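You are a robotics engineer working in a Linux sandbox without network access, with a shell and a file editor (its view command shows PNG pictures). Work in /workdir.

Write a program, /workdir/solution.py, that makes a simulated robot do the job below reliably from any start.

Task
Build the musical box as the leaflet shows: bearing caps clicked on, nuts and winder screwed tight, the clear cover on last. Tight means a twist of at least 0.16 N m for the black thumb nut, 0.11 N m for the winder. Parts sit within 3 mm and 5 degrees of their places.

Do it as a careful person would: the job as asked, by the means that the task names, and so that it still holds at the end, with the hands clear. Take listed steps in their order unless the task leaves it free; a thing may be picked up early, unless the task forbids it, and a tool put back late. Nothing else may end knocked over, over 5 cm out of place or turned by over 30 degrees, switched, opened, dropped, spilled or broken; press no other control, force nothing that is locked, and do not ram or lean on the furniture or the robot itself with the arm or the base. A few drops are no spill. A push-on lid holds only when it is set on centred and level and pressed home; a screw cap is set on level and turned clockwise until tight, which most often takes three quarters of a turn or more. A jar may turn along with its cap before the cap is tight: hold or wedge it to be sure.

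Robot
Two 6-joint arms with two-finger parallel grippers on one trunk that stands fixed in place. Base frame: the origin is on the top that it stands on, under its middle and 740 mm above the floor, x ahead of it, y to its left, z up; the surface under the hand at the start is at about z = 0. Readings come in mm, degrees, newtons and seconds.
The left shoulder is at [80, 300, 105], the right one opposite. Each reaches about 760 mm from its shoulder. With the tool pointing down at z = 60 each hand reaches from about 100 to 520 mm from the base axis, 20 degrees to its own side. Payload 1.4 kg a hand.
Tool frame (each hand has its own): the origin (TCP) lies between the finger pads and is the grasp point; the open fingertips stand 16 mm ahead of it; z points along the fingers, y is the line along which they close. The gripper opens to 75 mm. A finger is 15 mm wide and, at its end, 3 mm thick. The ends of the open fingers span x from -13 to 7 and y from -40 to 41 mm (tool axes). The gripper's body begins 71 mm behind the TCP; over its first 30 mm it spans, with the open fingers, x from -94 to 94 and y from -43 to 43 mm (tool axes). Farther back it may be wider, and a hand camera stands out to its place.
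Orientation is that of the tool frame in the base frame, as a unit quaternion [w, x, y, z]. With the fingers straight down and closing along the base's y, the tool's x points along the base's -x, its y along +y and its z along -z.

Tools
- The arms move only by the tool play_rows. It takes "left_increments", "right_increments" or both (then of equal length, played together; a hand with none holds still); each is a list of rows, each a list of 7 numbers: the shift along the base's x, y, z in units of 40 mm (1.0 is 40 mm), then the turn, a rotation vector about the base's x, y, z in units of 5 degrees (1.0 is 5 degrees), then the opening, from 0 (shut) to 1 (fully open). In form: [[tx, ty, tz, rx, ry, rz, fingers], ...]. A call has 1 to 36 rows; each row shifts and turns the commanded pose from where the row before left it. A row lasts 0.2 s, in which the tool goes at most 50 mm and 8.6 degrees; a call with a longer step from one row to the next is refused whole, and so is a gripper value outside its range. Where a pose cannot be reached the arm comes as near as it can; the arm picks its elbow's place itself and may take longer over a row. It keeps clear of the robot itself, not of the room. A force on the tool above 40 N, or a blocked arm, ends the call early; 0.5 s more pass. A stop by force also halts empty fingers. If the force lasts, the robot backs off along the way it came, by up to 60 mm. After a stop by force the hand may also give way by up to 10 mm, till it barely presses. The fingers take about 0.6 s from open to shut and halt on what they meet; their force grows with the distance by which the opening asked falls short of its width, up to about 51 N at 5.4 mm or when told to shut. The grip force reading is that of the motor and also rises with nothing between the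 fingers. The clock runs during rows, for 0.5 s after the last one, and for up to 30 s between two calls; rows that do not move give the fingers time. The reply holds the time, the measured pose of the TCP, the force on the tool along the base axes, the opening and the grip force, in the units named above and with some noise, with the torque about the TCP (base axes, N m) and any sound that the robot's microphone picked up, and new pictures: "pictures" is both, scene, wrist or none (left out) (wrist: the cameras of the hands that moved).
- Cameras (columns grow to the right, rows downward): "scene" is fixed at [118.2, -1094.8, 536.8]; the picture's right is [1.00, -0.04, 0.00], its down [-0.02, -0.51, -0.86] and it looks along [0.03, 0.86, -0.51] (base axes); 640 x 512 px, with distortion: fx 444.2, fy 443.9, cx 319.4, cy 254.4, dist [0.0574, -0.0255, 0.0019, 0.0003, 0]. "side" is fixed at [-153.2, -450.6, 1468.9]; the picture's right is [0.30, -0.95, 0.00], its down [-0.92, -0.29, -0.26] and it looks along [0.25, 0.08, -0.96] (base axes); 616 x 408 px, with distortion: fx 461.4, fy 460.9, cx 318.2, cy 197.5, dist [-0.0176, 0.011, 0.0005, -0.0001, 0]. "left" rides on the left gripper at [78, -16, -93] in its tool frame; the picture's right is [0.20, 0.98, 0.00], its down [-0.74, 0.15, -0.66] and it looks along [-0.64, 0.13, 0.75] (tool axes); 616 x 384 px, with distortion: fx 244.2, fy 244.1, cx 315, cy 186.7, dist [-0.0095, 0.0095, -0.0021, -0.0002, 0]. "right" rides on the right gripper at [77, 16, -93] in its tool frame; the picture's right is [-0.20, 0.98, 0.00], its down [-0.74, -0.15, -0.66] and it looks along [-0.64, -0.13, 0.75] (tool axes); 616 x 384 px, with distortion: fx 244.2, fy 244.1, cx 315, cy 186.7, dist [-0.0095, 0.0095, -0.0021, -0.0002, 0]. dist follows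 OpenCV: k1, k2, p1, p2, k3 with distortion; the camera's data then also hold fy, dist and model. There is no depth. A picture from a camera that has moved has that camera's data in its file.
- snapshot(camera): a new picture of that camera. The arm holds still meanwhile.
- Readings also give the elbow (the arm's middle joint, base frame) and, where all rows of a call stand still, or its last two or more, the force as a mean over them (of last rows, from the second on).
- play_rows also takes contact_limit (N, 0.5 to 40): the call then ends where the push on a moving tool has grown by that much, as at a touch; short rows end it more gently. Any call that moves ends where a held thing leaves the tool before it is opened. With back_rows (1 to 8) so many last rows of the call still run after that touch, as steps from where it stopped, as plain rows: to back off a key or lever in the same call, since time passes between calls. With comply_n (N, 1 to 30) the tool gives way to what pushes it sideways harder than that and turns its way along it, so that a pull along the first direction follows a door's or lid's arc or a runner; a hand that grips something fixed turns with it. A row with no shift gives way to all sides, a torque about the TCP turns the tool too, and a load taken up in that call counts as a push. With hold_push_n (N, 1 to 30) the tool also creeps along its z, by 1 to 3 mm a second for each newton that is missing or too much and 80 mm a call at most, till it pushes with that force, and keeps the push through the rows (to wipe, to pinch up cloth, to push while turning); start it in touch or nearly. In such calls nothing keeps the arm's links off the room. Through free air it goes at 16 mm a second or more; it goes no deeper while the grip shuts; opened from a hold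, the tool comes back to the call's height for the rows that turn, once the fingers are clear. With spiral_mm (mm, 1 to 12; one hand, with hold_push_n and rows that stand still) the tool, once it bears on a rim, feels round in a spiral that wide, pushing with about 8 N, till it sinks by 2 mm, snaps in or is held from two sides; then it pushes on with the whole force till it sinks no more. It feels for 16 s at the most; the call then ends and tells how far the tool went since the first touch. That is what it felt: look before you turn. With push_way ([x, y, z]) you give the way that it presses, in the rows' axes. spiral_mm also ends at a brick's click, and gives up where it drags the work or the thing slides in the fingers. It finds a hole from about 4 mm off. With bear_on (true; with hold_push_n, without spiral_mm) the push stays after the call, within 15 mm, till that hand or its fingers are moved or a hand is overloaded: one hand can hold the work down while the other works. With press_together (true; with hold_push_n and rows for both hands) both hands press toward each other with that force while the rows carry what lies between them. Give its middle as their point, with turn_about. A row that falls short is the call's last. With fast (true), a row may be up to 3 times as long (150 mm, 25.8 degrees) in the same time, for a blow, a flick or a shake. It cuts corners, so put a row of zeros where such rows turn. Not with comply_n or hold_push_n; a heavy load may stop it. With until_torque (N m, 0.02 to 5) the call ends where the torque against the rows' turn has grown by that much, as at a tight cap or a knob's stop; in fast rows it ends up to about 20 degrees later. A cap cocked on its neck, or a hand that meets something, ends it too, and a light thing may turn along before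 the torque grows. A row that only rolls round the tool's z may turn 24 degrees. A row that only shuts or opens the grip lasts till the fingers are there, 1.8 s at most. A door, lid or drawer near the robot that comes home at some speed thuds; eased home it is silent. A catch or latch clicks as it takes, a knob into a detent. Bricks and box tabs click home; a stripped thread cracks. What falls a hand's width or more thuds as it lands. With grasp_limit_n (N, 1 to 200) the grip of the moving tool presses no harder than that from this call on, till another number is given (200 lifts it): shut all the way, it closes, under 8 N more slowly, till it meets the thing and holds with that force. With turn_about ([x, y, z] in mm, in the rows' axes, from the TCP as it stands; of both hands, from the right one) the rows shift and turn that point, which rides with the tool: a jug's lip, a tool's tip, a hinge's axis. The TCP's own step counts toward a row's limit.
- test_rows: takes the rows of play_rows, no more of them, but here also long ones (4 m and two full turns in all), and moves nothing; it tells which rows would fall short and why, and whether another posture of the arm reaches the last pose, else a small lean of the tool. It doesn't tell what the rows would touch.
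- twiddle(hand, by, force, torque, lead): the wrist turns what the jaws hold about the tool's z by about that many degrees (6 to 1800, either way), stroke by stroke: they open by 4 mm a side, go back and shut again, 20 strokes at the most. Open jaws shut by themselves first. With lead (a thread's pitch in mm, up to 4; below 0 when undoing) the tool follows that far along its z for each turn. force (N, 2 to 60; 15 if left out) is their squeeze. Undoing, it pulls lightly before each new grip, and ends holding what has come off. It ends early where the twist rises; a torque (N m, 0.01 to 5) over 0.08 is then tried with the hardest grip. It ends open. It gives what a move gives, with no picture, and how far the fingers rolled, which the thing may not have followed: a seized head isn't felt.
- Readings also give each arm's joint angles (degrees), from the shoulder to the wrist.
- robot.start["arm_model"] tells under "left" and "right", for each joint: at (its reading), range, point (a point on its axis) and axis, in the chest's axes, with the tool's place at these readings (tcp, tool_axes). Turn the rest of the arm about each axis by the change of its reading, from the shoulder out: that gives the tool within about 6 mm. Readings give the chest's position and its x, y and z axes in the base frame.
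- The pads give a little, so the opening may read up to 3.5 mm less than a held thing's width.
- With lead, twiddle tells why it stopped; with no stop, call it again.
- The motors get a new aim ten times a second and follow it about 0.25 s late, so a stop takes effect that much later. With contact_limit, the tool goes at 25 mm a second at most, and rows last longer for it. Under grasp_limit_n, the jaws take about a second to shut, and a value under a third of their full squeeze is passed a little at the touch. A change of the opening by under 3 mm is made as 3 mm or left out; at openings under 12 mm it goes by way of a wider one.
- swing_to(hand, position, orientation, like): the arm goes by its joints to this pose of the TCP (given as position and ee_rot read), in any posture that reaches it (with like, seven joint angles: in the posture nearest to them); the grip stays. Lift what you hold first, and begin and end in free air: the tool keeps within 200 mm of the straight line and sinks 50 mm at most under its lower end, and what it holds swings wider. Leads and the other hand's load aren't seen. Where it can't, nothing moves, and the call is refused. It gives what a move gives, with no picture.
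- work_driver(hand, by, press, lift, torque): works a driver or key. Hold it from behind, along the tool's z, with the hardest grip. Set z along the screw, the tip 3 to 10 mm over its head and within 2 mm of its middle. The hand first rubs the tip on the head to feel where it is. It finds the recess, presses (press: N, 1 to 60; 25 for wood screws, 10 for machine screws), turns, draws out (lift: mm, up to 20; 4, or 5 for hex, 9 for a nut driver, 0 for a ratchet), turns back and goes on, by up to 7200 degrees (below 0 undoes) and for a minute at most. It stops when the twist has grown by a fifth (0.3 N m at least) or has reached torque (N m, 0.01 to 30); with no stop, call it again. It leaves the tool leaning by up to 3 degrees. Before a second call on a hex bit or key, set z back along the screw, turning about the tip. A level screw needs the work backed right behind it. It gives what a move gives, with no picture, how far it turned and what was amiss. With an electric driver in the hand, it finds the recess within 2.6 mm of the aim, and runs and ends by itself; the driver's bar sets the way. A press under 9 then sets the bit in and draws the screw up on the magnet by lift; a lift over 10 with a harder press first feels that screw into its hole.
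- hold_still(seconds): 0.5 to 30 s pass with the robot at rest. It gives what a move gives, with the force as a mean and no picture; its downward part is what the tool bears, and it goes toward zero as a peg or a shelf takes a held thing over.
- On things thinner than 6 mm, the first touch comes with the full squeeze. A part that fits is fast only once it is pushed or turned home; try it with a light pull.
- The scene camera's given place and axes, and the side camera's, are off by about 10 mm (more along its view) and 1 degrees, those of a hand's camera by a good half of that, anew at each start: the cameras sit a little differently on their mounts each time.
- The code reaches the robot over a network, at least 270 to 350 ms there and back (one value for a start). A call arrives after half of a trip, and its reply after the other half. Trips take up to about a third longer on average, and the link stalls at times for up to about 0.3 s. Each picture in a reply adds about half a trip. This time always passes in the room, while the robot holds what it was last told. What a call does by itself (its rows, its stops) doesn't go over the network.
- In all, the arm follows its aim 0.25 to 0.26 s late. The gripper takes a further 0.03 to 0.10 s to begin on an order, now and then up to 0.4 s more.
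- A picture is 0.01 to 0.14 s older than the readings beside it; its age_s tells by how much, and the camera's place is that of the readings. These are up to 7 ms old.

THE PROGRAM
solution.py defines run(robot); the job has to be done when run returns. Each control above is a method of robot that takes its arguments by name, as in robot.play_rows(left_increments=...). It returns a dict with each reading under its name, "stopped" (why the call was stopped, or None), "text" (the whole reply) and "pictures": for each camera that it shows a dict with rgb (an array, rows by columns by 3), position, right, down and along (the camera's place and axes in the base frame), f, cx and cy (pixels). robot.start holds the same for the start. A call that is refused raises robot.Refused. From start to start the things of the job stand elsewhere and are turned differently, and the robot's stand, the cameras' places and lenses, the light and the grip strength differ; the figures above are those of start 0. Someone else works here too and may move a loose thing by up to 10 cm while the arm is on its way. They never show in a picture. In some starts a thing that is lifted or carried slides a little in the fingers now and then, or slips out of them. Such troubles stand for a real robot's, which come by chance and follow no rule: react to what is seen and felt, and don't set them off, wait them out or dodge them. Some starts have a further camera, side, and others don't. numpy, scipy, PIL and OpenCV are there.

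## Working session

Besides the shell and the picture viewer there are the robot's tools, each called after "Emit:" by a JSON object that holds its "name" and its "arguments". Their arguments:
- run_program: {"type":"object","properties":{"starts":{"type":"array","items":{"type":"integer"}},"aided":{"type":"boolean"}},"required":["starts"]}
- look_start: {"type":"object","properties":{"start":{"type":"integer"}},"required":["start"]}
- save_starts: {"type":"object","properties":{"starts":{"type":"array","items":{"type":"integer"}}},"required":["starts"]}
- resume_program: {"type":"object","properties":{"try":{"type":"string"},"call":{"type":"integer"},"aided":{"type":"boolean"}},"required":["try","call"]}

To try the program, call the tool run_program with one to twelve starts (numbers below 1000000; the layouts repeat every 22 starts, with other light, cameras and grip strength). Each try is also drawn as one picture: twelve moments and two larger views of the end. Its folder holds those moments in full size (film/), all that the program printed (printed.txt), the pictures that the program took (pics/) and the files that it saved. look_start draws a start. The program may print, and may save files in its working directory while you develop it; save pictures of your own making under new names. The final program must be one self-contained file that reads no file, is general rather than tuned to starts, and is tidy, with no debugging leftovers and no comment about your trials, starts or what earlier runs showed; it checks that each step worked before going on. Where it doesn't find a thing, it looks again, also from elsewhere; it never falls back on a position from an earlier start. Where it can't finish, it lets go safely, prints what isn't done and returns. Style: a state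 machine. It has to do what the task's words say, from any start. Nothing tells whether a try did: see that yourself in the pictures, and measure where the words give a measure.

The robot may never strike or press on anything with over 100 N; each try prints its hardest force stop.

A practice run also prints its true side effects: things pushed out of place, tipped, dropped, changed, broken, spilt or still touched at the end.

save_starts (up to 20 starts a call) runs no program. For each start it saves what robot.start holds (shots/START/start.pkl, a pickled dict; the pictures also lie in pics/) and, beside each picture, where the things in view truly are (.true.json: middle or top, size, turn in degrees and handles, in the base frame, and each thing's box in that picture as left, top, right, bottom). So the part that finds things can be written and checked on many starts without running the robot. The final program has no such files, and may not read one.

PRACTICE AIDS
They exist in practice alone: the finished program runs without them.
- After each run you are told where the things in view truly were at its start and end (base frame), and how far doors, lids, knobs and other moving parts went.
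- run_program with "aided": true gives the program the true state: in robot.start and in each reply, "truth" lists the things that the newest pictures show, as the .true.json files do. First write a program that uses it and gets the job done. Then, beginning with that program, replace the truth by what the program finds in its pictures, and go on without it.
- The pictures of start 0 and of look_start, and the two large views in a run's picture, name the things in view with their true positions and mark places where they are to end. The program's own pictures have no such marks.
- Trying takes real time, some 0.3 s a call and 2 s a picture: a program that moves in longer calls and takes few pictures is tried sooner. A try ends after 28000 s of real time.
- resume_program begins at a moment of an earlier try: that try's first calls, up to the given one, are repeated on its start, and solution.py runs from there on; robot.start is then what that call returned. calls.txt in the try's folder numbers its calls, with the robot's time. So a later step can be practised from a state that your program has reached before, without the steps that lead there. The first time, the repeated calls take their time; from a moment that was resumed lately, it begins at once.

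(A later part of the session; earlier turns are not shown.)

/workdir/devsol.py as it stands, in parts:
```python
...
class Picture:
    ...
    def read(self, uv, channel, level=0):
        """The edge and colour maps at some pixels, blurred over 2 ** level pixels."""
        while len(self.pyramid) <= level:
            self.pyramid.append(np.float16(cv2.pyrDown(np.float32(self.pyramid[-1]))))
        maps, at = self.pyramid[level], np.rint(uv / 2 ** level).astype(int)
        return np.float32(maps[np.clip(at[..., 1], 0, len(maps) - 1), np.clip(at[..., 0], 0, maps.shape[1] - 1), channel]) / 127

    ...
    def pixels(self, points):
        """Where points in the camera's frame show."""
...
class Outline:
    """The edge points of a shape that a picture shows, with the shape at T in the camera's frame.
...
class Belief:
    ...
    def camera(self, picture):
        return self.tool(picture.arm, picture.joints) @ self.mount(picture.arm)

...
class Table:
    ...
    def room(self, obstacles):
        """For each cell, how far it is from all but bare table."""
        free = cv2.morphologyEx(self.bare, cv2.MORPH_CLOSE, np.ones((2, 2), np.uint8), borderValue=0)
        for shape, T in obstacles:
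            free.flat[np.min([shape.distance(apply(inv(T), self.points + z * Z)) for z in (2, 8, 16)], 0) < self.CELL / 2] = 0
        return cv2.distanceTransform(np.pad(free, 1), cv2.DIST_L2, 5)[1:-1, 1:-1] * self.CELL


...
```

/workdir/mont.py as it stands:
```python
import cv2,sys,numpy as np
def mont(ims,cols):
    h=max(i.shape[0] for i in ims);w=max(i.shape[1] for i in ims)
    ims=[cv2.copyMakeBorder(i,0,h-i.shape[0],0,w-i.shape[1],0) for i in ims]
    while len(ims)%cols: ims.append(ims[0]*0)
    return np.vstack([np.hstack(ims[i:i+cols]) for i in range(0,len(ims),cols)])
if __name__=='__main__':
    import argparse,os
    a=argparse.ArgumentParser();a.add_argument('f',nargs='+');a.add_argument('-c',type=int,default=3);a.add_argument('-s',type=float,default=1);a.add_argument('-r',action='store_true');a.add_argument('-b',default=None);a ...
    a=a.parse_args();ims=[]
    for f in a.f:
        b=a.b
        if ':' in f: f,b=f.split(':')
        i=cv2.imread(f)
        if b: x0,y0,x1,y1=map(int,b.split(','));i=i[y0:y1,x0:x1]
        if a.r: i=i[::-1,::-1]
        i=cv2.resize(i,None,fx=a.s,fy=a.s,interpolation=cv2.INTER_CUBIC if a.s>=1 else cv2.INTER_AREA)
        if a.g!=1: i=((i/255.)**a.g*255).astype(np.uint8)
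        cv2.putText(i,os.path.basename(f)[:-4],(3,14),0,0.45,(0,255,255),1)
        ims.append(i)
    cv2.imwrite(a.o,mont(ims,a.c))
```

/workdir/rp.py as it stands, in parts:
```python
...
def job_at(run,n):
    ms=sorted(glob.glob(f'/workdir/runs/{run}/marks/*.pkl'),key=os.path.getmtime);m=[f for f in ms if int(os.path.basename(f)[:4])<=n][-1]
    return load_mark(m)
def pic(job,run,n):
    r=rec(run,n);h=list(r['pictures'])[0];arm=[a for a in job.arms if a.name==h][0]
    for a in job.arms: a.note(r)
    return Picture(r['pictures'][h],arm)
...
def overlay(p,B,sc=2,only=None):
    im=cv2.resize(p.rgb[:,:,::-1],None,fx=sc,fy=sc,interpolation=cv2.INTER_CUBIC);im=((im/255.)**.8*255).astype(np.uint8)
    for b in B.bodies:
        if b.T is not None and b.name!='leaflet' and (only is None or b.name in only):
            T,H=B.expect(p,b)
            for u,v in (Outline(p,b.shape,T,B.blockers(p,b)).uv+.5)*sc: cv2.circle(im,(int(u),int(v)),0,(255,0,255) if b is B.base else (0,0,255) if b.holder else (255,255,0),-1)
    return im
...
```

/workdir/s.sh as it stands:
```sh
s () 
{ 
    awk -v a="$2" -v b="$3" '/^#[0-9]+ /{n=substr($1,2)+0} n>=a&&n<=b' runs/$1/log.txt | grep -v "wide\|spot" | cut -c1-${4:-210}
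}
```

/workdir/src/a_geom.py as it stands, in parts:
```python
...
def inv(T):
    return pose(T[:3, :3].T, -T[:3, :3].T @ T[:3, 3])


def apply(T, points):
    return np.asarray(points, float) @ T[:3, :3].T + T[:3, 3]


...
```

```bash
cd /workdir && . ./s.sh; s 037_start75 150 260 190 | head -120; cat rp.py | head -80
```

```text
#150 t248 r n7 [-103.2 -203.2   -0.5    0.1    0.1  -39.4] pictu=wrist -> p [288.4, -540.7, 133.7] F [0.8, 0.2, 0.4] M [-0.03, -0.02, 0.03] gap 0.0 42.3  
#152 t250 r n4 [-113.7   76.9   36.3    0.9   -0.9  -31.3]  -> p [174.9, -465.0, 169.4] F [1.0, -1.3, 0.9] M [0.01, 0.0, 0.0] gap 0.0 42.0  
#154 t254 l n15 [  49.8 -266.9    1.5    1.1    0.8 -111.4] pictu=wrist -> p [224.5, 197.7, 171.8] F [0.6, 0.1, -0.2] M [-0.02, -0.02, -0.01] gap 0.0 42.6  
#156 t257 l n6 [-103.3  -81.    -1.6   -0.    -0.2  -39.9] pictu=wrist -> p [121.0, 117.2, 170.9] F [0.2, -1.2, -0.4] M [0.0, 0.0, -0.01] gap 0.0 42.5  
  find took 5 s
#158 t266 l n12 [ 278.4 -315.5 -118.4  -33.3   -3.8   35.9] pictu=wrist -> p [400.4, -200.1, 51.8] F [-1.4, 1.4, -0.6] M [-0.02, 0.01, 0.01] gap 0.0 42.6  
    meas comb rest sup 0.78 share 0.10 surp 2.8 [0.42 0.99 0.16] [-3.82 -1.18 -1.99 -0.61  0.14 -0.99]
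    meas bar sup 0.82 share 0.50 surp 1.8 [0.98 1.   0.93] [-3.31 -0.98 -0.35 -0.06 -1.01 -0.3 ]
#161 t269 l n6 [88.9 89.7 -4.3 -0.6  1.8 30.1] pictu=wrist -> p [488.2, -109.0, 45.5] F [1.4, -1.3, 0.1] M [-0.02, 0.01, 0.0] gap 0.0 42.1  
    meas comb rest sup 0.00 share 0.00 surp 0.0 [0.77 0.65 0.18] [0. 0. 0. 0. 0. 0.]
    meas bar sup 0.82 share 0.49 surp 1.5 [0.99 1.   0.75] [ 0.77  0.24  1.04 -0.06 -0.19 -0.39]
#164 t273 l n7 [-85.7 -99.8   3.2   0.   -1.1 -19.6] pictu=wrist -> p [401.4, -208.2, 47.6] F [1.3, -2.4, 0.4] M [0.04, 0.01, -0.02] gap 0.0 42.3  
    meas comb rest sup 0.84 share 0.04 surp 0.4 [0.68 0.98 0.97] [-0.01 -1.02  0.16 -0.1  -0.04 -0.6 ]
    meas bar sup 0.84 share 0.48 surp 0.8 [0.96 1.   0.86] [ 0.09 -0.9   0.14 -0.12 -0.23  0.46]
    SEEK True 32 guesses 4 s
        0.16 True [ 480.86 -165.02   10.97] up [-0.31  0.   -0.95]
        0.15 True [ 483.71 -168.16   10.97] up [-0.31 -0.   -0.95]
        0.15 True [ 483.25 -165.66   10.97] up [-0.31  0.   -0.95]
        0.14 True [ 483.37 -165.85   10.97] up [-0.31 -0.   -0.95]
== PLAN cap  [call 164, setbacks 0, cpu 55, rss 362]
   leg GRASP right *  part at [ 484.12 -164.69   21.05] cpu 1.0
== GRASP cap  [call 164, setbacks 0, cpu 56, rss 362]
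#167 t284 l n22 [-226.7  672.   122.4   -2.    28.2  103.7]  -> p [176.4, 463.5, 172.3] F [0.0, 1.1, -0.1] M [0.0, -0.01, 0.0] gap 0.0 42.3  
#169 t288 r n12 [ 288.1  284.6 -117.7   -3.9   -4.7   57.9] pictu=wrist -> p [461.4, -180.7, 52.5] F [-1.4, -0.2, -0.6] M [0.01, -0.01, -0.04] gap 23.9 0.1  
    meas cap sup 0.29 share 0.62 surp 2.9 [0.35 0.94 0.91] [-9.75  6.21  1.62  3.55  0.01 10.82]
!! SETBACK it is not where it was @ watch < take < grasp
== RECOVER cap  [call 169, setbacks 1, cpu 57, rss 362]
#170 t290 r n5 [ 0.3 -0.2 30.   0.   0.  -0. ]  -> p [463.2, -180.3, 80.3] F [-0.6, -0.9, 0.1] M [0.03, 0.01, -0.01] gap 23.9 0.1  
== LOCATE cap  [call 170, setbacks 1, cpu 57, rss 362]
== SEARCH cap  [call 170, setbacks 1, cpu 57, rss 362]
#172 t292 r n3 [-32.  -14.9  50.5   0.6   0.5  14.3] pictu=wrist -> p [431.0, -193.9, 132.0] F [0.4, -0.1, -0.1] M [-0.01, -0.01, -0.04] gap 23.9 0.0  
    meas comb rest sup 0.70 share 0.17 surp 0.7 [0.82 0.92 0.73] [-0.04 -0.24  0.57  0.21 -0.05 -0.33]
    meas comb sup 0.87 share 0.05 surp 0.4 [0.98 0.99 0.95] [ 0.7  -0.5  -0.07 -0.02 -0.01  0.12]
    meas bar sup 0.79 share 0.95 surp 1.0 [0.93 1.   0.83] [ 1.7   1.4  -0.42 -0.08 -0.03 -0.14]
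    meas nut sup 0.00 share 0.00 surp 0.0 [0. 0. 0.] [0. 0. 0. 0. 0. 0.]
    meas winder sup 0.00 share 0.00 surp 0.0 [0. 0. 0.] [0. 0. 0. 0. 0. 0.]
#174 t296 r n9 [ -4.5  55.5 -10.3  -9.2 -14.  -58.3] pictu=wrist -> p [426.2, -138.8, 121.7] F [0.0, 0.2, 0.2] M [0.02, 0.01, 0.0] gap 23.9 0.0  
    meas comb rest sup 0.84 share 0.05 surp 0.8 [0.78 0.86 0.73] [-0.04  0.16  0.23 -0.31 -0.05 -0.4 ]
    meas comb sup 0.85 share 0.17 surp 0.5 [1.   1.   0.98] [ 0.13 -0.7   0.36 -0.04  0.11  0.36]
    meas bar sup 0.82 share 0.42 surp 0.5 [0.98 1.   0.91] [ 0.22 -0.78 -0.    0.01  0.06 -0.59]
    meas nut sup 0.83 share 0.68 surp 0.2 [0.57 1.   0.99] [ 0.42  0.31 -0.13  0.05  0.02 -0.08]
    meas winder sup 0.58 share 0.87 surp 0.5 [0.97 0.98 0.88] [-0.41  0.21  0.18 -0.02 -1.04  0.41]
#176 t299 r n9 [ 69.  -32.  -64.9   8.9  13.6  58. ] pictu=wrist -> p [495.6, -172.2, 57.3] F [-2.4, 0.1, -1.5] M [0.01, -0.03, 0.0] gap 23.9 0.2  
    meas comb rest sup 0.00 share 0.00 surp 0.0 [0. 0. 0.] [0. 0. 0. 0. 0. 0.]
    meas bar sup 0.87 share 0.17 surp 0.4 [0.96 1.   0.56] [ 0.72 -0.01  0.02 -0.01 -0.    0.47]
#179 t303 r n11 [-15.1  -6.7  -1.1  13.9  -1.7  69.9] pictu=wrist -> p [480.8, -177.6, 55.7] F [-0.4, -1.0, 0.1] M [0.0, -0.02, -0.01] gap 23.9 0.0  
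    meas comb rest sup 0.68 share 0.49 surp 1.2 [0.84 0.99 0.86] [ 2.3   0.87 -0.38  0.37 -0.4  -0.45]
    meas bar sup 0.74 share 0.94 surp 0.5 [0.95 1.   0.77] [-0.49 -0.01  0.21 -0.16  0.09 -0.62]
#181 t309 r n21 [   4.8  -10.2    5.7  -39.7    2.7 -145.2] pictu=wrist -> p [485.7, -188.5, 61.4] F [0.7, -1.4, 0.3] M [0.02, 0.01, -0.01] gap 23.9 0.1  
    meas comb rest sup 0.00 share 0.00 surp 0.0 [0.81 0.77 0.48] [0. 0. 0. 0. 0. 0.]
    meas bar sup 0.82 share 0.16 surp 0.3 [0.97 1.   0.93] [-0.43 -0.17 -0.2   0.02  0.04  0.35]
    SEEK True 29 guesses 4 s
        0.29 True [ 480.07 -162.81    5.  ] up [0. 1. 0.]
        0.29 True [ 480.02 -162.77    5.  ] up [0. 1. 0.]
        0.29 True [ 479.89 -162.91    5.  ] up [0. 1. 0.]
        0.14 False [ 480.1  -162.05    9.18] up [ 0.24 -0.9  -0.36]
== PLAN cap  [call 181, setbacks 1, cpu 62, rss 362]
   leg GRASP right 11 [140.  -66.5   5. ] part at [ 471.78 -156.2     5.  ] cpu 1.2
== GRASP cap  [call 182, setbacks 1, cpu 64, rss 362]
#184 t316 r n4 [-12.4  12.7 -16.    1.5   0.7  21. ] pictu=wrist -> p [473.6, -175.5, 45.3] F [0.6, 0.0, 0.4] M [-0.01, 0.02, -0.03] gap 41.0 0.0  
    meas cap sup 0.63 share 0.86 surp 0.8 [0.64 1.   0.89] [ 0.4   1.35 -1.15  0.17  0.77  0.09]
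    meas comb rest sup 0.00 share 0.00 surp 0.0 [0.92 0.87 0.59] [0. 0. 0. 0. 0. 0.]
    meas bar sup 0.78 share 0.32 surp 0.5 [0.94 1.   0.73] [ 0.36  0.49  0.24 -0.1  -0.08 -0.06]
#185 t318 r n3 [ -0.5   0.2 -15.9   0.5   0.1   1.2] pictu=wrist -> p [473.3, -175.0, 30.1] F [-0.7, -0.4, 0.5] M [0.0, -0.01, -0.01] gap 41.0 0.1  
    meas cap sup 0.65 share 0.86 surp 2.0 [0.58 1.   0.88] [-0.44  0.42  0.26  0.05  0.33  0.08]
#186 t320 r n7 [ -0.4  -0.5 -22.4   0.1   0.2   0.3] conta=5.0 pictu=wrist -> p [472.7, -175.7, 15.6] F [-0.8, -0.7, 0.7] M [-0.02, -0.02, -0.03] gap 41.0 0.0 STOP row 7 (right hand): the fo
    feel [ 462.71 -178.8     0.96] 0
    meas cap sup 0.69 share 0.85 surp 2.5 [0.55 1.   0.81] [-0.57 -0.1   0.68 -0.04  0.03  0.16]
#187 t322 r n2 [-0.2 -0.   1.4 -0.1 -0.2 -0.2] conta=5.0 -> p [473.4, -174.9, 16.4] F [0.7, 0.1, -0.6] M [-0.02, 0.02, -0.01] gap 41.0 0.1  
#188 t323 r n1 [0. 0. 0. 0. 0. 0.]  -> p [472.9, -175.3, 16.0] F [-0.4, 0.7, 0.5] M [0.02, -0.02, -0.02] gap 26.0 55.0  
#189 t324 r n3 [ 0.3 -0.2 30.   0.   0.  -0. ] pictu=wrist -> p [471.8, -175.1, 44.1] F [0.7, 0.7, -1.2] M [0.03, 0.01, 0.01] gap 26.0 55.0  
    meas cap sup 0.63 share 0.64 surp 1.1 [0.78 1.   1.  ] [ 0.2   0.82  0.25  0.96 -0.46  0.24]
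== PLAN cap  [call 189, setbacks 1, cpu 64, rss 362]
   leg SET_DOWN right * [140.  -66.5   5. ] part at [ 470.12 -155.4    33.56] cpu 1.2
== SET_DOWN cap  [call 190, setbacks 1, cpu 65, rss 362]
#193 t332 r n19 [-322.3   92.5   -6.7    1.2   -3.1  127.5] pictu=wrist -> p [151.6, -84.2, 39.2] F [-0.6, 1.0, 0.1] M [-0.01, -0.02, -0.02] gap 26.0 54.7  
    meas cap sup 0.67 share 0.64 surp 1.8 [0.36 1.   1.  ] [-0.17 -0.21  0.07 -1.   -0.25 -0.69]
#194 t333 r n3 [ -2.5   1.6 -17.8  -1.    1.1   0.5]  -> p [147.7, -81.9, 21.6] F [0.0, -0.6, -0.8] M [-0.03, -0.01, 0.01] gap 26.0 54.8  
#195 t335 r n8 [  1.3  -0.8 -12.1   0.   -0.3   0. ] conta=4.0 -> p [147.8, -81.8, 16.1] F [1.0, 0.2, 0.8] M [-0.01, -0.01, -0.02] gap 26.0 55.5 STOP row 6 (right hand): the force on the too
#196 t336 r n2 [0. 0. 0. 0. 0. 0.]  -> p [148.2, -81.5, 16.0] F [0.3, 0.0, -0.3] M [-0.01, 0.01, 0.03] gap 37.0 0.0  
#197 t338 r n3 [ 0.2  0.1 29.8 -0.   0.  -0. ] pictu=wrist -> p [148.2, -81.3, 44.6] F [0.2, 0.2, -1.0] M [-0.01, 0.01, 0.01] gap 37.0 0.1  
    meas cap sup 0.66 share 0.84 surp 0.9 [0.58 1.   0.78] [ 0.35  0.59  0.13 -0.23 -0.2  -0.  ]
== PLAN cap  [call 197, setbacks 1, cpu 66, rss 362]
#198 test 31 left hand would fall short: row 15, 16, 17, 18, 19, 20, 21, 22, 23, 24, 25, 26, 27, 28, 29, 30, 31 (row 15: the arm would meet the other arm; short by 5.0 mm and 1.0 degrees; an
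   leg GRASP left 7 [ 164. -104.    0.] part at [138.3  -65.51   5.02] cpu 1.1
== GRASP cap  [call 198, setbacks 1, cpu 67, rss 362]
#200 t344 r n18 [  26.5 -382.5  125.4   -3.     4.7 -142.9]  -> p [175.6, -464.1, 170.2] F [0.6, 0.2, -0.5] M [-0.05, -0.01, -0.04] gap 37.0 0.1  
#203 t351 l n23 [ -49.6 -522.5 -117.7    1.9  -42.4 -143.6] pictu=wrist -> p [127.7, -60.4, 54.6] F [0.0, 1.0, -0.5] M [0.0, -0.03, -0.02] gap 41.2 0.1  
    meas cap sup 0.58 share 0.83 surp 1.0 [0.4  1.   0.79] [-1.43 -0.46 -2.27 -0.04  1.2  -0.25]
    meas cylinder sup 0.60 share 0.52 surp 0.8 [0.71 0.9  0.65] [ 0.71 -0.06 -0.51  0.14 -0.12 -0.3 ]
    meas nut sup 0.81 share 0.31 surp 0.9 [0.87 1.   1.  ] [ 0.47 -0.64  0.34  0.08  0.03 -1.72]
#204 t353 l n3 [ -0.   -1.1 -16.9   0.3  -0.5   1.3] pictu=wrist -> p [126.5, -60.4, 37.9] F [0.6, 0.1, 0.5] M [0.0, -0.01, -0.01] gap 41.2 0.1  
    meas cap sup 0.60 share 0.82 surp 3.8 [0.32 1.   0.8 ] [ 1.06 -0.14 -0.84  0.06 -0.08  0.02]
  FOUND cap [  78.18 -193.07    4.99] yaw 11 merit 0.34
!! SETBACK it is not where it was @ watch < watch_again < take < grasp
== RECOVER cap  [call 204, setbacks 2, cpu 68, rss 362]
#205 t355 l n5 [ 0.2  0.4 30.2 -0.  -0.   0. ]  -> p [126.9, -60.8, 67.6] F [-0.1, 0.1, -0.7] M [0.01, 0.01, 0.0] gap 41.2 0.0  
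== LOCATE cap  [call 205, setbacks 2, cpu 68, rss 362]
== PLAN cap  [call 205, setbacks 2, cpu 68, rss 362]
#206 test 24 right hand would fall short: row 15, 16, 17, 18, 22, 24 (row 15: the arm would meet the other arm; short by 19.0 mm and 6.0 degrees; no clear posture reaches the last pose from 
#208 test 24 right hand would fall short: row 15, 16, 17, 18, 22, 24 (row 15: the arm would meet the other arm; short by 19.0 mm and 6.0 degrees; no clear posture reaches the last pose from 
   leg GRASP right * [ 175.59 -185.87    5.  ] part at [  78.18 -193.07    4.99] cpu 2.2
== GRASP cap  [call 210, setbacks 2, cpu 70, rss 362]
#214 t365 l n22 [ 47.8 524.6 102.4  -2.2  42.6 142.6]  -> p [174.7, 466.0, 170.4] F [0.2, -0.2, -1.2] M [-0.01, -0.01, -0.02] gap 41.2 0.1  
#215 test 20 right hand would fall short: row 19, 20 (row 19: the arm would meet the robot's body; short by 10.0 mm and 6.0 degrees; no clear posture reaches the last pose from here)
#216 test 20 right hand would fall short: row 19, 20 (row 19: the arm would meet the robot's body; short by 9.0 mm and 5.0 degrees; no clear posture reaches the last pose from here)
#217 test 22 right hand would fall short: row 21, 22 (row 21: the arm would meet the robot's body; short by 11.0 mm and 7.0 degrees; no clear posture reaches the last pose from here)
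#218 test 21 right hand would fall short: row 20, 21 (row 20: the arm would meet the robot's body; short by 8.0 mm and 5.0 degrees; no clear posture reaches the last pose from here)
#219 test 24 right hand would fall short: row 23, 24 (row 23: the arm would meet the robot's body; short by 15.0 mm and 7.0 degrees; no clear posture reaches the last pose from here)
#220 test 22 right hand would fall short: row 21, 22 (row 21: the arm would meet the robot's body; short by 8.0 mm and 5.0 degrees; no clear posture reaches the last pose from here)
#221 test 23 right hand would fall short: row 22, 23 (row 22: the arm would meet the robot's body; short by 8.0 mm and 5.0 degrees; no clear posture reaches the last pose from here)
#222 test 23 right hand would fall short: row 22, 23 (row 22: the arm would meet the robot's body; short by 10.0 mm and 6.0 degrees; no clear posture reaches the last pose from here)
#223 test 25 right hand would fall short: row 24, 25 (row 24: the arm would meet the robot's body; short by 11.0 mm and 6.0 degrees; no clear posture reaches the last pose from here)
#224 test 23 right hand would fall short: row 22, 23 (row 22: the arm would meet the robot's body; short by 8.0 mm and 4.0 degrees; no clear posture reaches the last pose from here)
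#225 test 24 right hand would fall short: row 24 (row 24: the arm would meet the robot's body; short by 25.0 mm and 6.0 degrees; no clear posture reaches the last pose from here)
#226 test 25 right hand would fall short: row 24, 25 (row 24: the arm would meet the robot's body; short by 7.0 mm and 4.0 degrees; no clear posture reaches the last pose from here)
#227 test 23 right hand would fall short: row 22, 23 (row 22: the arm would meet the robot's body; short by 8.0 mm and 4.0 degrees; no clear posture reaches the last pose from here)
#228 test 24 right hand would fall short: row 24 (row 24: the arm would meet the robot's body; short by 25.0 mm and 6.0 degrees; no clear posture reaches the last pose from here)
#229 test 24 right hand would fall short: row 23, 24 (row 23: the arm would meet the robot's body; short by 8.0 mm and 5.0 degrees; no clear posture reaches the last pose from here)
#230 test 26 right hand would fall short: row 25, 26 (row 25: the arm would meet the robot's body; short by 8.0 mm and 5.0 degrees; no clear posture reaches the last pose from here)
# replay helpers: exec(open('rp.py').read())
import glob,os,pickle,sys
_src=''.join(open(f).read() for f in sorted(glob.glob('/workdir/src/[a-y]_*.py')))+open('/workdir/devhook.py').read()
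import types
devsol=types.ModuleType('devsol');sys.modules['devsol']=devsol;exec(compile(_src,'devsol','exec'),devsol.__dict__)
globals().update({k:v for k,v in devsol.__dict__.items() if not k.startswith('__')})
devsol.log=lambda *a:print(*a) if VERB[0] else None
devsol.show=lambda *a,**k:None
VERB=[False]
def rec(run,n):
    name,k,r=pickle.load(open(f'/workdir/runs/{run}/rec/{n:04d}.pkl','rb'))
    r['pictures']={h:{**p,'rgb':cv2.imdecode(p['rgb'],1)} for h,p in r['pictures'].items()};return r
def job_at(run,n):
    ms=sorted(glob.glob(f'/workdir/runs/{run}/marks/*.pkl'),key=os.path.getmtime);m=[f for f in ms if int(os.path.basename(f)[:4])<=n][-1]
    return load_mark(m)
def pic(job,run,n):
    r=rec(run,n);h=list(r['pictures'])[0];arm=[a for a in job.arms if a.name==h][0]
    for a in job.arms: a.note(r)
    return Picture(r['pictures'][h],arm)
def crop(picture,items,r=None,size=400,text=''):
    uv=picture.pixels(apply(items[0][1],items[0][0].corners));c=(uv.max(0)+uv.min(0))/2;r=r or float(np.clip((uv.max(0)-uv.min(0)).max()*.75,45,260));sc=size/2/r
    A=np.array([[sc,0,size/2-sc*c[0]],[0,sc,size/2-sc*c[1]]])
    im=cv2.warpAffine(picture.rgb[:,:,::-1],A,(size,size),flags=cv2.INTER_CUBIC);im=((im/255.)**.8*255).astype(np.uint8)
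    for (sh,T,*o),col in zip(items,[(255,0,255),(0,255,255),(0,0,255),(255,128,0)]*9):
        if o and o[0] is None: continue
        for u,v in Outline(picture,sh,T,o[0] if o else ()).uv@A[:,:2].T+A[:,2]: cv2.circle(im,(int(u+.5),int(v+.5)),0,col,-1)
    cv2.putText(im,text,(4,14),0,.5,(0,255,255),1);return im
from mont import mont
class Stop(BaseException): pass
class Replay:
    """Feeds recorded replies; raises Stop after the picture of call `until` was used."""
    Refused=type('Refused',(Exception,),{})
    def __init__(s,run,n,until): s.run,s.n,s.until=run,n,until
    def test_rows(s,**k): return {'text':''}
    def play_rows(s,**k):
        if s.n>=s.until: raise Stop
        s.n+=1
        while not os.path.exists(f'/workdir/runs/{s.run}/rec/{s.n:04d}.pkl'): s.n+=1
        devsol.DEV['calls']=s.n;return rec(s.run,s.n)
def replay(run,frm,until):
    ms=sorted(glob.glob(f'/workdir/runs/{run}/marks/*.pkl'),key=os.path.getmtime);m=[f for f in ms if int(os.path.basename(f)[:4])<=frm][-1]
    job=load_mark(m);name=os.path.basename(m)[:-4];n=int(name[:4]);R=Replay(run,n,until);devsol.mark=lambda *a:None
    k=n
    while k>0 and not os.path.exists(f'/workdir/runs/{run}/rec/{k:04d}.pkl'): k-=1
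    for a in job.arms:
        a.robot=R
        if k: a.note(rec(run,k))
    try: job.run(State[name[5:].upper()])
    except Stop: pass
    return job
def overlay(p,B,sc=2,only=None):
    im=cv2.resize(p.rgb[:,:,::-1],None,fx=sc,fy=sc,interpolation=cv2.INTER_CUBIC);im=((im/255.)**.8*255).astype(np.uint8)
    for b in B.bodies:
        if b.T is not None and b.name!='leaflet' and (only is None or b.name in only):
            T,H=B.expect(p,b)
            for u,v in (Outline(p,b.shape,T,B.blockers(p,b)).uv+.5)*sc: cv2.circle(im,(int(u),int(v)),0,(255,0,255) if b is B.base else (0,0,255) if b.holder else (255,255,0),-1)
    return im
def zoom(p,B,box,sc=6,only=None):
    x0,y0,x1,y1=box
    im=cv2.resize(p.rgb[y0:y1,x0:x1,::-1],None,fx=sc,fy=sc,interpolation=cv2.INTER_CUBIC);im=((im/255.)**.8*255).astype(np.uint8)
    for b in B.bodies:
        if b.T is not None and b.name!='leaflet' and (only is None or b.name in only):
            T,H=B.expect(p,b)
            for u,v in (Outline(p,b.shape,T,B.blockers(p,b)).uv+.5-(x0,y0))*sc: cv2.circle(im,(int(u),int(v)),1,(255,0,255) if b is B.base else (0,255,0) if b.holder else (255,255,0),-1)
    return im
```

```bash
cd /workdir && ls runs | sed 's/_start.*//' | uniq -c | tail -22; python - <<'E'
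import glob,re
for f in sorted(glob.glob('runs/0[23]*/log.txt')):
    L=open(f).read().split('\n')
    for i,l in enumerate(L):
        if l.startswith('!! SETBACK it is not where it was'):
            j=i-1; found=''
            while j>0 and not L[j].startswith('#'):
                j-=1
            m=[x.strip()[:70] for x in L[j+1:i] if 'meas' in x][:1]; fd=[x.strip() for x in L[j+1:i] if 'FOUND' in x]
            print(f[5:-8],L[j].split()[0],l.split('@')[1][:24],m,fd)
E
```

```text
      1 016
     10 017
      2 018
      1 019
      4 020
      3 021
      1 022
      1 023
      1 024
      1 025
      1 026
      1 027
      4 028
      1 029
      5 030
      1 031
      1 032
      1 033
      8 034
      8 035
      8 036
      3 037
021_start22 #28  watch < take < grasp ['meas cylinder sup 0.16 share 0.72 surp 2.4 [0.   0.83 0.8 ] [ 3.68 -4.'] []
021_start32 #99  watch < set_down < set_ ['meas cap sup 0.64 share 0.83 surp 1.7 [0.27 0.8  0.8 ] [ 0.3  -0.4   0'] []
021_start32 #376  watch < take < grasp ['meas wheel sup 0.03 share 1.00 surp 0.3 [0. 1. 1.] [-0.24  0.84 -0.14 '] ['FOUND wheel [ 447.82 -321.48   -0.02] yaw 1 merit 0.63']
028_start33 #52  watch < take < grasp ['meas cylinder sup 0.63 share 0.79 surp 0.8 [0.75 0.25 0.2 ] [-0.22 -1.'] []
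028_start37 #371  watch < take < grasp ['meas nut sup 0.77 share 0.68 surp 7.1 [0.6  1.   0.71] [-0.13  2.26 -0'] ['FOUND nut [ 181.06 -191.33   -0.02] yaw -0 merit 0.46']
030_start39 #132  watch < take < grasp ['meas cap sup 0.03 share 0.84 surp 0.5 [0. 1. 1.] [ 0.49 -0.15 -0.04  0'] []
030_start39 #149  watch < take < grasp ['meas cap sup 0.68 share 0.85 surp 6.1 [0.51 1.   0.6 ] [ 1.5  -0.13  0'] []
030_start40 #549  watch < take < grasp ['meas winder sup 0.36 share 0.57 surp 2.3 [0.   0.98 0.77] [ 5.37 -1.27'] []
030_start40 #608  watch < take < grasp ['meas winder sup 0.12 share 0.87 surp 1.6 [0.02 0.99 0.82] [ 2.67 -1.57'] ['FOUND winder [  49.89 -198.72    9.79] yaw -40 merit 0.30']
030_start40 #768  watch < take < grasp ['meas winder sup 0.54 share 0.86 surp 3.6 [0.33 1.   1.  ] [ 0.56  0.51'] []
030_start40 #849  watch < take < grasp ['meas winder sup 0.55 share 0.87 surp 1.0 [0.26 1.   1.  ] [ 0.16 -0.12'] []
030_start42 #484  watch < take < grasp ['meas cover sup 0.27 share 0.58 surp 3.6 [0.13 0.76 0.3 ] [ 2.98 12.92 '] []
037_start59 #161  watch < watch_again < t ['meas cap sup 0.49 share 0.87 surp 5.9 [0.37 0.76 0.73] [-0.03  0.08  1'] []
037_start75 #169  watch < take < grasp ['meas cap sup 0.29 share 0.62 surp 2.9 [0.35 0.94 0.91] [-9.75  6.21  1'] []
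037_start75 #204  watch < watch_again < t ['meas cap sup 0.60 share 0.82 surp 3.8 [0.32 1.   0.8 ] [ 1.06 -0.14 -0'] ['FOUND cap [  78.18 -193.07    4.99] yaw 11 merit 0.34']
037_start75 #359  watch < watch_again < t ['meas cap sup 0.58 share 0.79 surp 4.5 [0.38 1.   0.74] [ 1.5   0.19 -0'] []
037_start75 #383  watch < watch_again < t ['meas cap sup 0.59 share 0.84 surp 2.6 [0.22 1.   0.57] [ 0.63  0.3  -0'] []
037_start75 #440  watch < watch_again < t ['meas cap sup 0.49 share 0.82 surp 3.3 [0.29 1.   0.95] [-0.75 -0.64 -1'] ['FOUND cap [  87.8  -196.74    4.89] yaw -11 merit 0.31']
037_start75 #503  watch < watch_again < t ['meas cap sup 0.50 share 0.82 surp 2.2 [0.3  1.   0.96] [ 0.36  0.04 -0'] ['FOUND cap [  84.88 -195.45    4.92] yaw -9 merit 0.31']
037_start75 #751  watch < watch_again < t ['meas wheel sup 0.66 share 0.95 surp 6.2 [0.56 0.99 0.94] [ 1.44 -0.47 '] ['FOUND wheel [  13.09 -173.98    0.07] yaw 6 merit 0.37']
```

```bash
cd /workdir && grep -n "COLUMN" src/a_geom.py | head -3 && cat > q1.py <<'E'
exec(open('rp.py').read())
ims=[]
for n in (204,440):
    job=job_at('037_start75',n);p=pic(job,'037_start75',n);B=job.belief
    im=overlay(p,B,1)
    cam=inv(B.camera(p))
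    for sh,T in job.room.trunk:
        for u,v in Outline(p,sh,cam@T,()).uv: cv2.circle(im,(int(u),int(v)),0,(0,255,0),-1)
    uv=p.pixels(apply(cam,np.array([[78.18,-193.07,5],[87.8,-196.7,5]])))
    for u,v in uv: cv2.circle(im,(int(u),int(v)),9,(0,0,255),1)
    ims.append(im)
cv2.imwrite('v/a.png',np.hstack(ims))
E
OMP_NUM_THREADS=1 python q1.py
```

```text
116:COLUMN = np.array([60.0, -300.0, 105.0])
129:    steps = [pose(about(2, q[0]), COLUMN), pose(about(1, q[1]), (SHOULDER, 0, 0)), pose(about(1, q[2]), (0, 0, UPPER_ARM)),
142:    x, y, z = np.moveaxis(T[..., :3, :] @ (HAND[0], 0, HAND[2], 1) - COLUMN, -1, 0)
```

View /workdir/v/a.png

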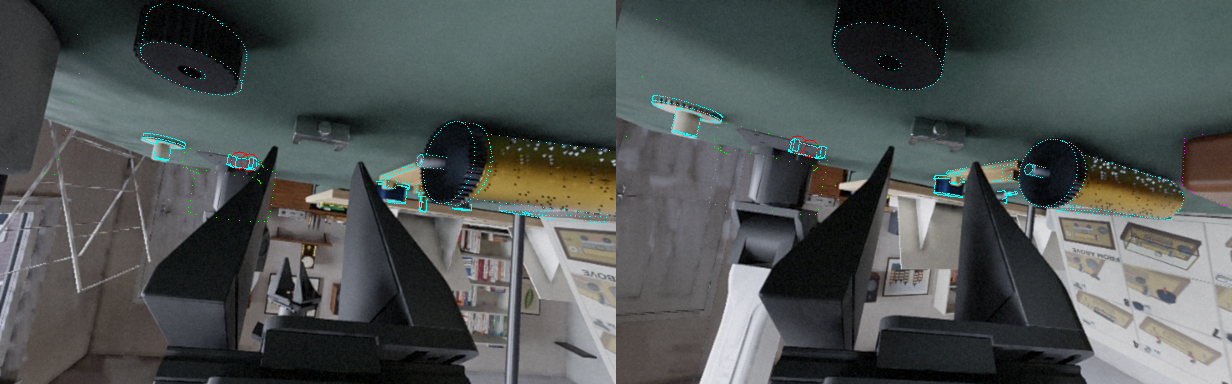

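```bash
cd /workdir && cat src/e_belief.py
```

```text
# ---------------------------------------------------------------- what is believed: a Kalman filter over the arms' errors and the things' poses

def variance(*sigmas):
    return np.diag(np.square(np.array(sigmas, float)))


class Body:
    """A thing with its pose: in the base frame, or in the tool's frame while an arm holds it.

    slot and scale are where the filter keeps the pose's error, and how much larger than its model the thing looks.
    seat is its pose on the base once it is set there; last is where it was when it was lost."""

    def __init__(self, name, shape, slot, scale):
        self.name, self.shape, self.slot, self.scale = name, shape, slot, scale
        self.T = self.holder = self.seat = self.last = None

    def own(self, spread):
        """A spread along the base's axes, or about the pads of the arm that holds the body, in the body's own frame."""
        turned = adjoint(inv(self.T) @ shift(*(PAD if self.holder else self.T[:3, 3])))
        return turned @ spread @ turned.T


class Belief:
    """Each arm has errors of its joints' zeros, a sag, errors of its camera's mount and of its own stand,
    and a rest that holds near one posture only."""

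    JOINTS, MOUNT, LOCAL, STAND = slice(0, 9), slice(9, 15), slice(15, 21), slice(21, 27)
    ARM_SPREAD = variance(0.8, 1.0, 1.2, 2.5, 2.0, 3.0, 0.5, 0.5, 0.5, 7, 5, 7, 0.4, 0.4, 0.4,
                          0.6, 0.6, 0.6, 0.2, 0.2, 0.2, 9, 5, 5, 0.7, 0.8, 0.1)

    def __init__(self):
        self.x, self.P = np.zeros(0), np.zeros((0, 0))
        self.bodies, self.base = [], None

    def allot(self, spread):
        slot = slice(len(self.x), len(self.x) + len(spread))
        self.x, self.P = np.pad(self.x, (0, len(spread))), np.pad(self.P, (0, len(spread)))
        self.P[slot, slot] = spread
        return slot

    def add(self, name, shape):
        self.bodies.append(Body(name, shape, self.allot(np.zeros((6, 6))), self.allot(variance(0.25 / shape.radius))))
        return self.bodies[-1]

    def put(self, body, T, spread, holder=None):
        """Forgets what was known of a body's pose."""
        body.T, body.holder, body.seat = T, holder, None
        self.P[body.slot], self.P[:, body.slot] = 0, 0
        self.loosen(body, spread)

    def loosen(self, body, spread):
        self.P[body.slot, body.slot] += body.own(spread)

    def lose(self, body):
        """The body's place is no longer known."""
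        if body.T is not None:
            body.last = apply(self.where(body), body.shape.centre)
        body.T = body.holder = body.seat = None

    def placed(self, but=None):
        """The bodies whose places are known."""
        return [body for body in self.bodies if body is not but and body.T is not None and (body.seat is None or self.base.T is not None)]

    def seat(self, body, seat):
        """The body now sits on the base, at this pose in the base's frame."""
        self.put(body, self.base.T @ seat, np.zeros((6, 6)))
        body.seat = seat

    def merge(self, body):
        """The body now counts as a piece of the base."""
        self.base.shape = self.base.shape.joined(body.shape, body.seat)
        self.bodies.remove(body)

    def doubt(self, arm):
        """Allows that an arm is farther off in its posture than is usual."""
        local = self.part(arm, self.LOCAL)
        self.P[local, local] += variance(3, 3, 3, 1, 1, 1)

    def part(self, arm, which):
        return slice(arm.slot.start + which.start, arm.slot.start + which.stop)

    @staticmethod
    def joint_errors(q):
        """How each joint's error follows from the zeros and the sag in the posture q."""
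        frames = links(q, 1)
        out = about(2, q[0])[:, 0]
        ahead = [(apply(frames[-1], (-30, 0, -100)) - frames[i][:3, 3]) @ out for i in (1, 2, 3)]
        return np.c_[np.eye(6), np.pad(np.diag(ahead) / 400, ((1, 2), (0, 0)))]

    def true_joints(self, arm, q):
        return q + self.joint_errors(q) @ self.x[arm.slot][self.JOINTS]

    def stand(self, arm):
        return arm.foot @ twist(self.x[arm.slot][self.STAND]) @ inv(arm.foot)

    def tool(self, arm, q):
        """Where the tool truly is when the joints read q."""
        return self.stand(arm) @ links(self.true_joints(arm, q), arm.side)[-1] @ twist(self.x[arm.slot][self.LOCAL])

    def reading_for(self, arm, T):
        """The joint readings at which the tool truly is at T."""
        true = joints_for(inv(self.stand(arm)) @ T @ inv(twist(self.x[arm.slot][self.LOCAL])), arm.side)
        q = true
        for _ in range(2):
            q = q + true - self.true_joints(arm, q)
        return q

    def rough_readings(self, arm, T):
        """The same for an array of poses, to half a degree."""
        return joints_for(inv(self.stand(arm)) @ T, arm.side) - self.x[arm.slot][:6]

    def mount(self, arm):
        return twist(self.x[arm.slot][self.MOUNT]) @ arm.mount

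    def camera(self, picture):
        return self.tool(picture.arm, picture.joints) @ self.mount(picture.arm)

    def where(self, body):
        if body.seat is not None:
            return self.base.T @ body.seat
        return body.T if body.holder is None else self.tool(body.holder, body.holder.joints) @ body.T

    def travel(self, arm, q):
        """The arm is now in the posture q: the farther it went, the less of the local error holds."""
        kept = math.exp(-np.abs((q - arm.believed_at) * (1, 1, 1, 0.7, 0.7, 0.4)).max() / 30)
        local = self.part(arm, self.LOCAL)
        self.x[local] *= kept
        self.P[local] *= kept
        self.P[:, local] *= kept
        self.P[local, local] += (1 - kept * kept) * self.ARM_SPREAD[self.LOCAL, self.LOCAL]
        arm.believed_at = q

    def drift(self, arm, q, T):
        """How the errors of an arm in the posture q move a frame T that is thought to ride with its tool."""
        H = np.zeros((6, len(self.x)))
        frames = links(self.true_joints(arm, q), arm.side)
        axes = np.array([f[:3, a] * s for f, a, s in zip(frames, (2, 1, 1, 1, 0, 2), (arm.side, 1, 1, 1, -arm.side, -arm.side))])
        screws = np.c_[np.cross([f[:3, 3] for f in frames[:6]], axes) * math.pi / 180, axes].T
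        H[:, self.part(arm, self.STAND)] = adjoint(inv(T) @ arm.foot)
        H[:, self.part(arm, self.JOINTS)] = adjoint(inv(T) @ self.stand(arm)) @ screws @ self.joint_errors(q)
        H[:, self.part(arm, self.LOCAL)] = adjoint(inv(T) @ self.tool(arm, q))
        return H

    def expect(self, picture, body):
        """A body's pose as the camera should see it, and how that depends on the state."""
        arm = picture.arm
        if body.holder is arm:
            in_tool, H = body.T, np.zeros((6, len(self.x)))
        else:
            T = self.where(body)
            in_tool, H = inv(self.tool(arm, picture.joints)) @ T, -self.drift(arm, picture.joints, T)
            if body.holder is not None:
                H += self.drift(body.holder, body.holder.joints, T)
        seen = inv(self.mount(arm)) @ in_tool
        ray = inv(seen)[:3, 3] - body.shape.centre
        H[:, self.part(arm, self.MOUNT)] = -adjoint(inv(in_tool))
        H[:, body.slot], H[:3, body.scale.start] = np.eye(6), ray
        return seen @ shift(*ray * self.x[body.scale]), H

    def blockers(self, picture, but=None):
        """All that may hide something in the picture, placed in the camera's frame."""
        arm = picture.arm
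        from_tool, from_world = inv(self.mount(arm)), inv(self.camera(picture))
        found = hand_at(from_tool, picture.gap)[:3]
        found += [(body.shape, from_tool @ body.T if body.holder is arm else from_world @ self.where(body)) for body in self.placed(but)]
        for holder in {body.holder for body in self.bodies} - {None, arm}:
            found += hand_at(from_world @ holder.tool, holder.gap)
        return found

    def unexplained(self, picture):
        """The pixels that show nothing known."""
        return np.max([picture.silhouette(*blocker) for blocker in self.blockers(picture)], 0) == 0

    def measure(self, picture, body, pinned=None, spread=None):
        """Fits a body to a picture near where it is expected.

        pinned tells to how many mm its line of sight is known; spread takes the place of what the filter knows."""
        self.travel(picture.arm, picture.joints)
        T, H = self.expect(picture, body)
        spread = H @ self.P @ H.T if spread is None else body.own(spread)
        if pinned:
            across = np.linalg.svd([inv(T)[:3, 3] - body.shape.centre])[2][1:] @ adjoint(shift(*-body.shape.centre))[:3]
            spread -= spread @ across.T @ np.linalg.solve(across @ spread @ across.T + pinned ** 2 * np.eye(2), across @ spread)
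        others = self.blockers(picture, body)
        fit = Fit(picture, body.shape, T, spread, others, search(body.shape, spread, (picture, T, others)))
        fit.H = H
        return fit

    def update(self, H, information, pull):
        PH = self.P @ H.T
        gain = PH @ np.linalg.inv(np.eye(len(H)) + information @ H @ PH)
        self.x += gain @ pull
        self.P -= gain @ information @ PH.T
        self.P = (self.P + self.P.T) / 2
        for body in self.bodies:
            if body.T is not None:
                body.T = body.T @ twist(self.x[body.slot])
            self.x[body.slot] = 0

    def learn(self, fit):
        """Takes a fit in, allowing for the models' own errors."""
        sight = inv(fit.T)[:3, 3]
        rough = variance(0.12, 0.12, 0.12, 0.08, 0.08, 0.08)
        rough[:3, :3] += np.outer(sight, sight) * 0.003 ** 2
        self.update(fit.H, *fit.softened(rough))

    def feel(self, arm, point, height, sigma=0.35):
        """Takes in that a point of the tool, or of its load if it has one, touches something that high."""
        H = self.drift(arm, arm.joints, shift(*point))[2:3]
        if arm.load is not None:
            H[:, arm.load.slot] = adjoint(inv(shift(*point)) @ self.where(arm.load))[2]
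        self.update(H, np.eye(1) / sigma ** 2, np.array([height - point[2]]) / sigma ** 2)

    def see_fingers(self, picture):
        """Finds how the camera sits on its mount from where the open fingers show."""
        lines = FingerLines(picture.gap)
        T, H = inv(self.mount(picture.arm)), np.zeros((6, len(self.x)))
        H[:, self.part(picture.arm, self.MOUNT)] = -np.eye(6)
        spread = H @ self.P @ H.T
        fits = [Fit(picture, lines, T, spread, (), search(lines, spread * wider, (picture, T, ()))) for wider in (1, 1.5, 2.5)]
        fit = max(fits, key=lambda f: f.support)
        fit.H = H
        if fit.support > 0.6:
            self.learn(fit)
        return fit.support > 0.6
```

```bash
cd /workdir && . ./s.sh; s 037_start53 60 175 230 | grep -v "meas" | awk '/ test /{c++; if(c>3){k++; next}} !/ test /{if(k)print "   ... "k" more tests"; c=0;k=0} {print}' | cut -c1-250 | head -70
```

```text
#60 test 21 left hand would fall short: row 18, 19, 20, 21 (row 18: the arm would meet the other arm; short by 24.0 mm and 8.0 degrees; another posture of the arm reaches the last pose)
#61 test 22 left hand would fall short: row 18, 19, 20, 21 (row 18: the arm would meet the other arm; short by 9.0 mm and 3.0 degrees; another posture of the arm reaches the last pose)
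#62 test 22 left hand would fall short: row 19, 20, 21, 22 (row 19: the arm would meet the other arm; short by 21.0 mm and 7.0 degrees; another posture of the arm reaches the last pose)
   ... 17 more tests
!! SETBACK the arm was stopped on its way @ follow < move < travel < take < grasp
== RECOVER wheel  [call 81, setbacks 1, cpu 33, rss 356]
#82 t114 l n5 [ 0.4  0.5 29.9  0.  -0.   0. ]  -> p [10.0, -152.7, 94.1] F [-0.5, -1.3, 0.1] M [0.0, 0.01, -0.01] gap 47.2 0.2  left hand out of reach, approached as far as the arm can: row 2 (row 2: the arm would meet the other a
== LOCATE wheel  [call 82, setbacks 1, cpu 33, rss 356]
== PLAN wheel  [call 82, setbacks 1, cpu 33, rss 356]
#83 test 24 right hand would fall short: row 1, 2, 3, 4, 5, 6, 7, 8, 9, 10, 11, 12, 13, 14, 15, 16, 17, 18, 19, 20, 21, 22, 23, 24 (row 1: the arm would meet the other arm; short by 27.0 mm and 8.0 degrees; no cl
   leg GRASP right 5 last part at [  16.56 -173.97    0.01] cpu 0.0
== GRASP wheel  [call 83, setbacks 1, cpu 33, rss 356]
#84 test 23 left hand would fall short: row 1, 2, 3, 4, 19, 20, 21, 22, 23 (row 1: the arm would meet the other arm; short by 44.0 mm and 6.0 degrees; another posture of the arm reaches the last pose)
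#85 test 23 left hand would fall short: row 1, 2, 3, 4, 19, 20, 21, 22, 23 (row 1: the arm would meet the other arm; short by 44.0 mm and 6.0 degrees; another posture of the arm reaches the last pose)
#86 test 24 left hand would fall short: row 1, 2, 3, 4, 5, 20, 21, 22, 23, 24 (row 1: the arm would meet the other arm; short by 40.0 mm and 5.0 degrees; another posture of the arm reaches the last pose)
   ... 21 more tests
#109 t131 l n21 [164.7 616.5  75.9   2.5  17.2 163.8]  -> p [175.5, 461.7, 171.8] F [-0.1, 0.5, 1.0] M [0.01, 0.02, -0.02] gap 47.2 0.0  stops so far: 1
#110 test 15 right hand would fall short: row 14, 15 (row 14: the arm would meet the robot's body; short by 11.0 mm and 3.0 degrees; another posture of the arm reaches the last pose)
#111 test 15 right hand would fall short: row 14, 15 (row 14: the arm would meet the robot's body; short by 7.0 mm and 2.0 degrees; another posture of the arm reaches the last pose)
#112 test 17 right hand would fall short: row 16, 17 (row 16: the arm would meet the robot's body; short by 12.0 mm and 4.0 degrees; another posture of the arm reaches the last pose)
   ... 2 more tests
#120 t140 r n20 [-146.   274.7 -109.4  -17.4    6.   114.3] pictu=wrist -> p [34.2, -160.4, 93.6] F [-0.4, -1.1, -0.8] M [0.01, -0.01, -0.02] gap 46.2 0.1 STOP row 19 (right hand): the arm was blocked (arm near the robot's body); 
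!! SETBACK the arm was stopped on its way @ follow < move < travel < take < grasp
== RECOVER wheel  [call 120, setbacks 2, cpu 39, rss 356]
#121 t142 r n5 [ 0.1  0.1 30.  -0.   0.  -0. ]  -> p [33.9, -160.1, 123.1] F [-0.1, -0.4, -0.6] M [-0.01, 0.0, 0.02] gap 46.2 0.0  stops so far: 2
== LOCATE wheel  [call 121, setbacks 2, cpu 39, rss 356]
== PLAN wheel  [call 121, setbacks 2, cpu 39, rss 356]
#122 test 27 left hand would fall short: row 18, 19, 20, 21, 22, 23, 24, 25, 26, 27 (row 18: the arm would meet the other arm; short by 17.0 mm and 5.0 degrees; no clear posture reaches the last pose from here)
   leg GRASP left 1 last part at [  16.56 -173.97    0.01] cpu 0.1
== GRASP wheel  [call 122, setbacks 2, cpu 39, rss 356]
#124 t147 r n15 [ 140.8 -303.7   46.9   -0.7   -6.1 -114.4]  -> p [175.5, -463.9, 171.9] F [0.0, 1.1, -1.3] M [0.03, -0.02, 0.0] gap 46.2 0.0  stops so far: 2
#125 test 33 left hand would fall short: row 31, 32, 33 (row 31: the arm would meet the other arm; short by 27.0 mm and 3.0 degrees; another posture of the arm reaches the last pose)
#126 test 27 left hand would fall short: row 24, 25, 26, 27 (row 24: the arm would meet the other arm; short by 22.0 mm and 5.0 degrees; another posture of the arm reaches the last pose)
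#127 test 19 left hand would fall short: row 18, 19 (row 18: the arm would meet the other arm; short by 42.0 mm and 3.0 degrees; another posture of the arm reaches the last pose)
   ... 8 more tests
!! SETBACK no free way for the arm @ way < move < travel < take < grasp
== RECOVER wheel  [call 135, setbacks 3, cpu 46, rss 356]
== LOCATE wheel  [call 135, setbacks 3, cpu 46, rss 356]
== PLAN wheel  [call 135, setbacks 3, cpu 46, rss 356]
#136 test 27 left hand would fall short: row 21, 22, 23, 24, 25, 26, 27 (row 21: the arm would meet the robot's body; short by 8.0 mm and 1.0 degrees; no clear posture reaches the last pose from here; it does with
#137 test 26 right hand would fall short: row 25, 26 (row 25: the arm would meet the robot's body; short by 28.0 mm and 7.0 degrees; no clear posture reaches the last pose from here)
#138 test 27 left hand would fall short: row 21, 22, 23, 24, 25, 26, 27 (row 21: the arm would meet the robot's body; short by 5.0 mm and 1.0 degrees; no clear posture reaches the last pose from here; it does with
```

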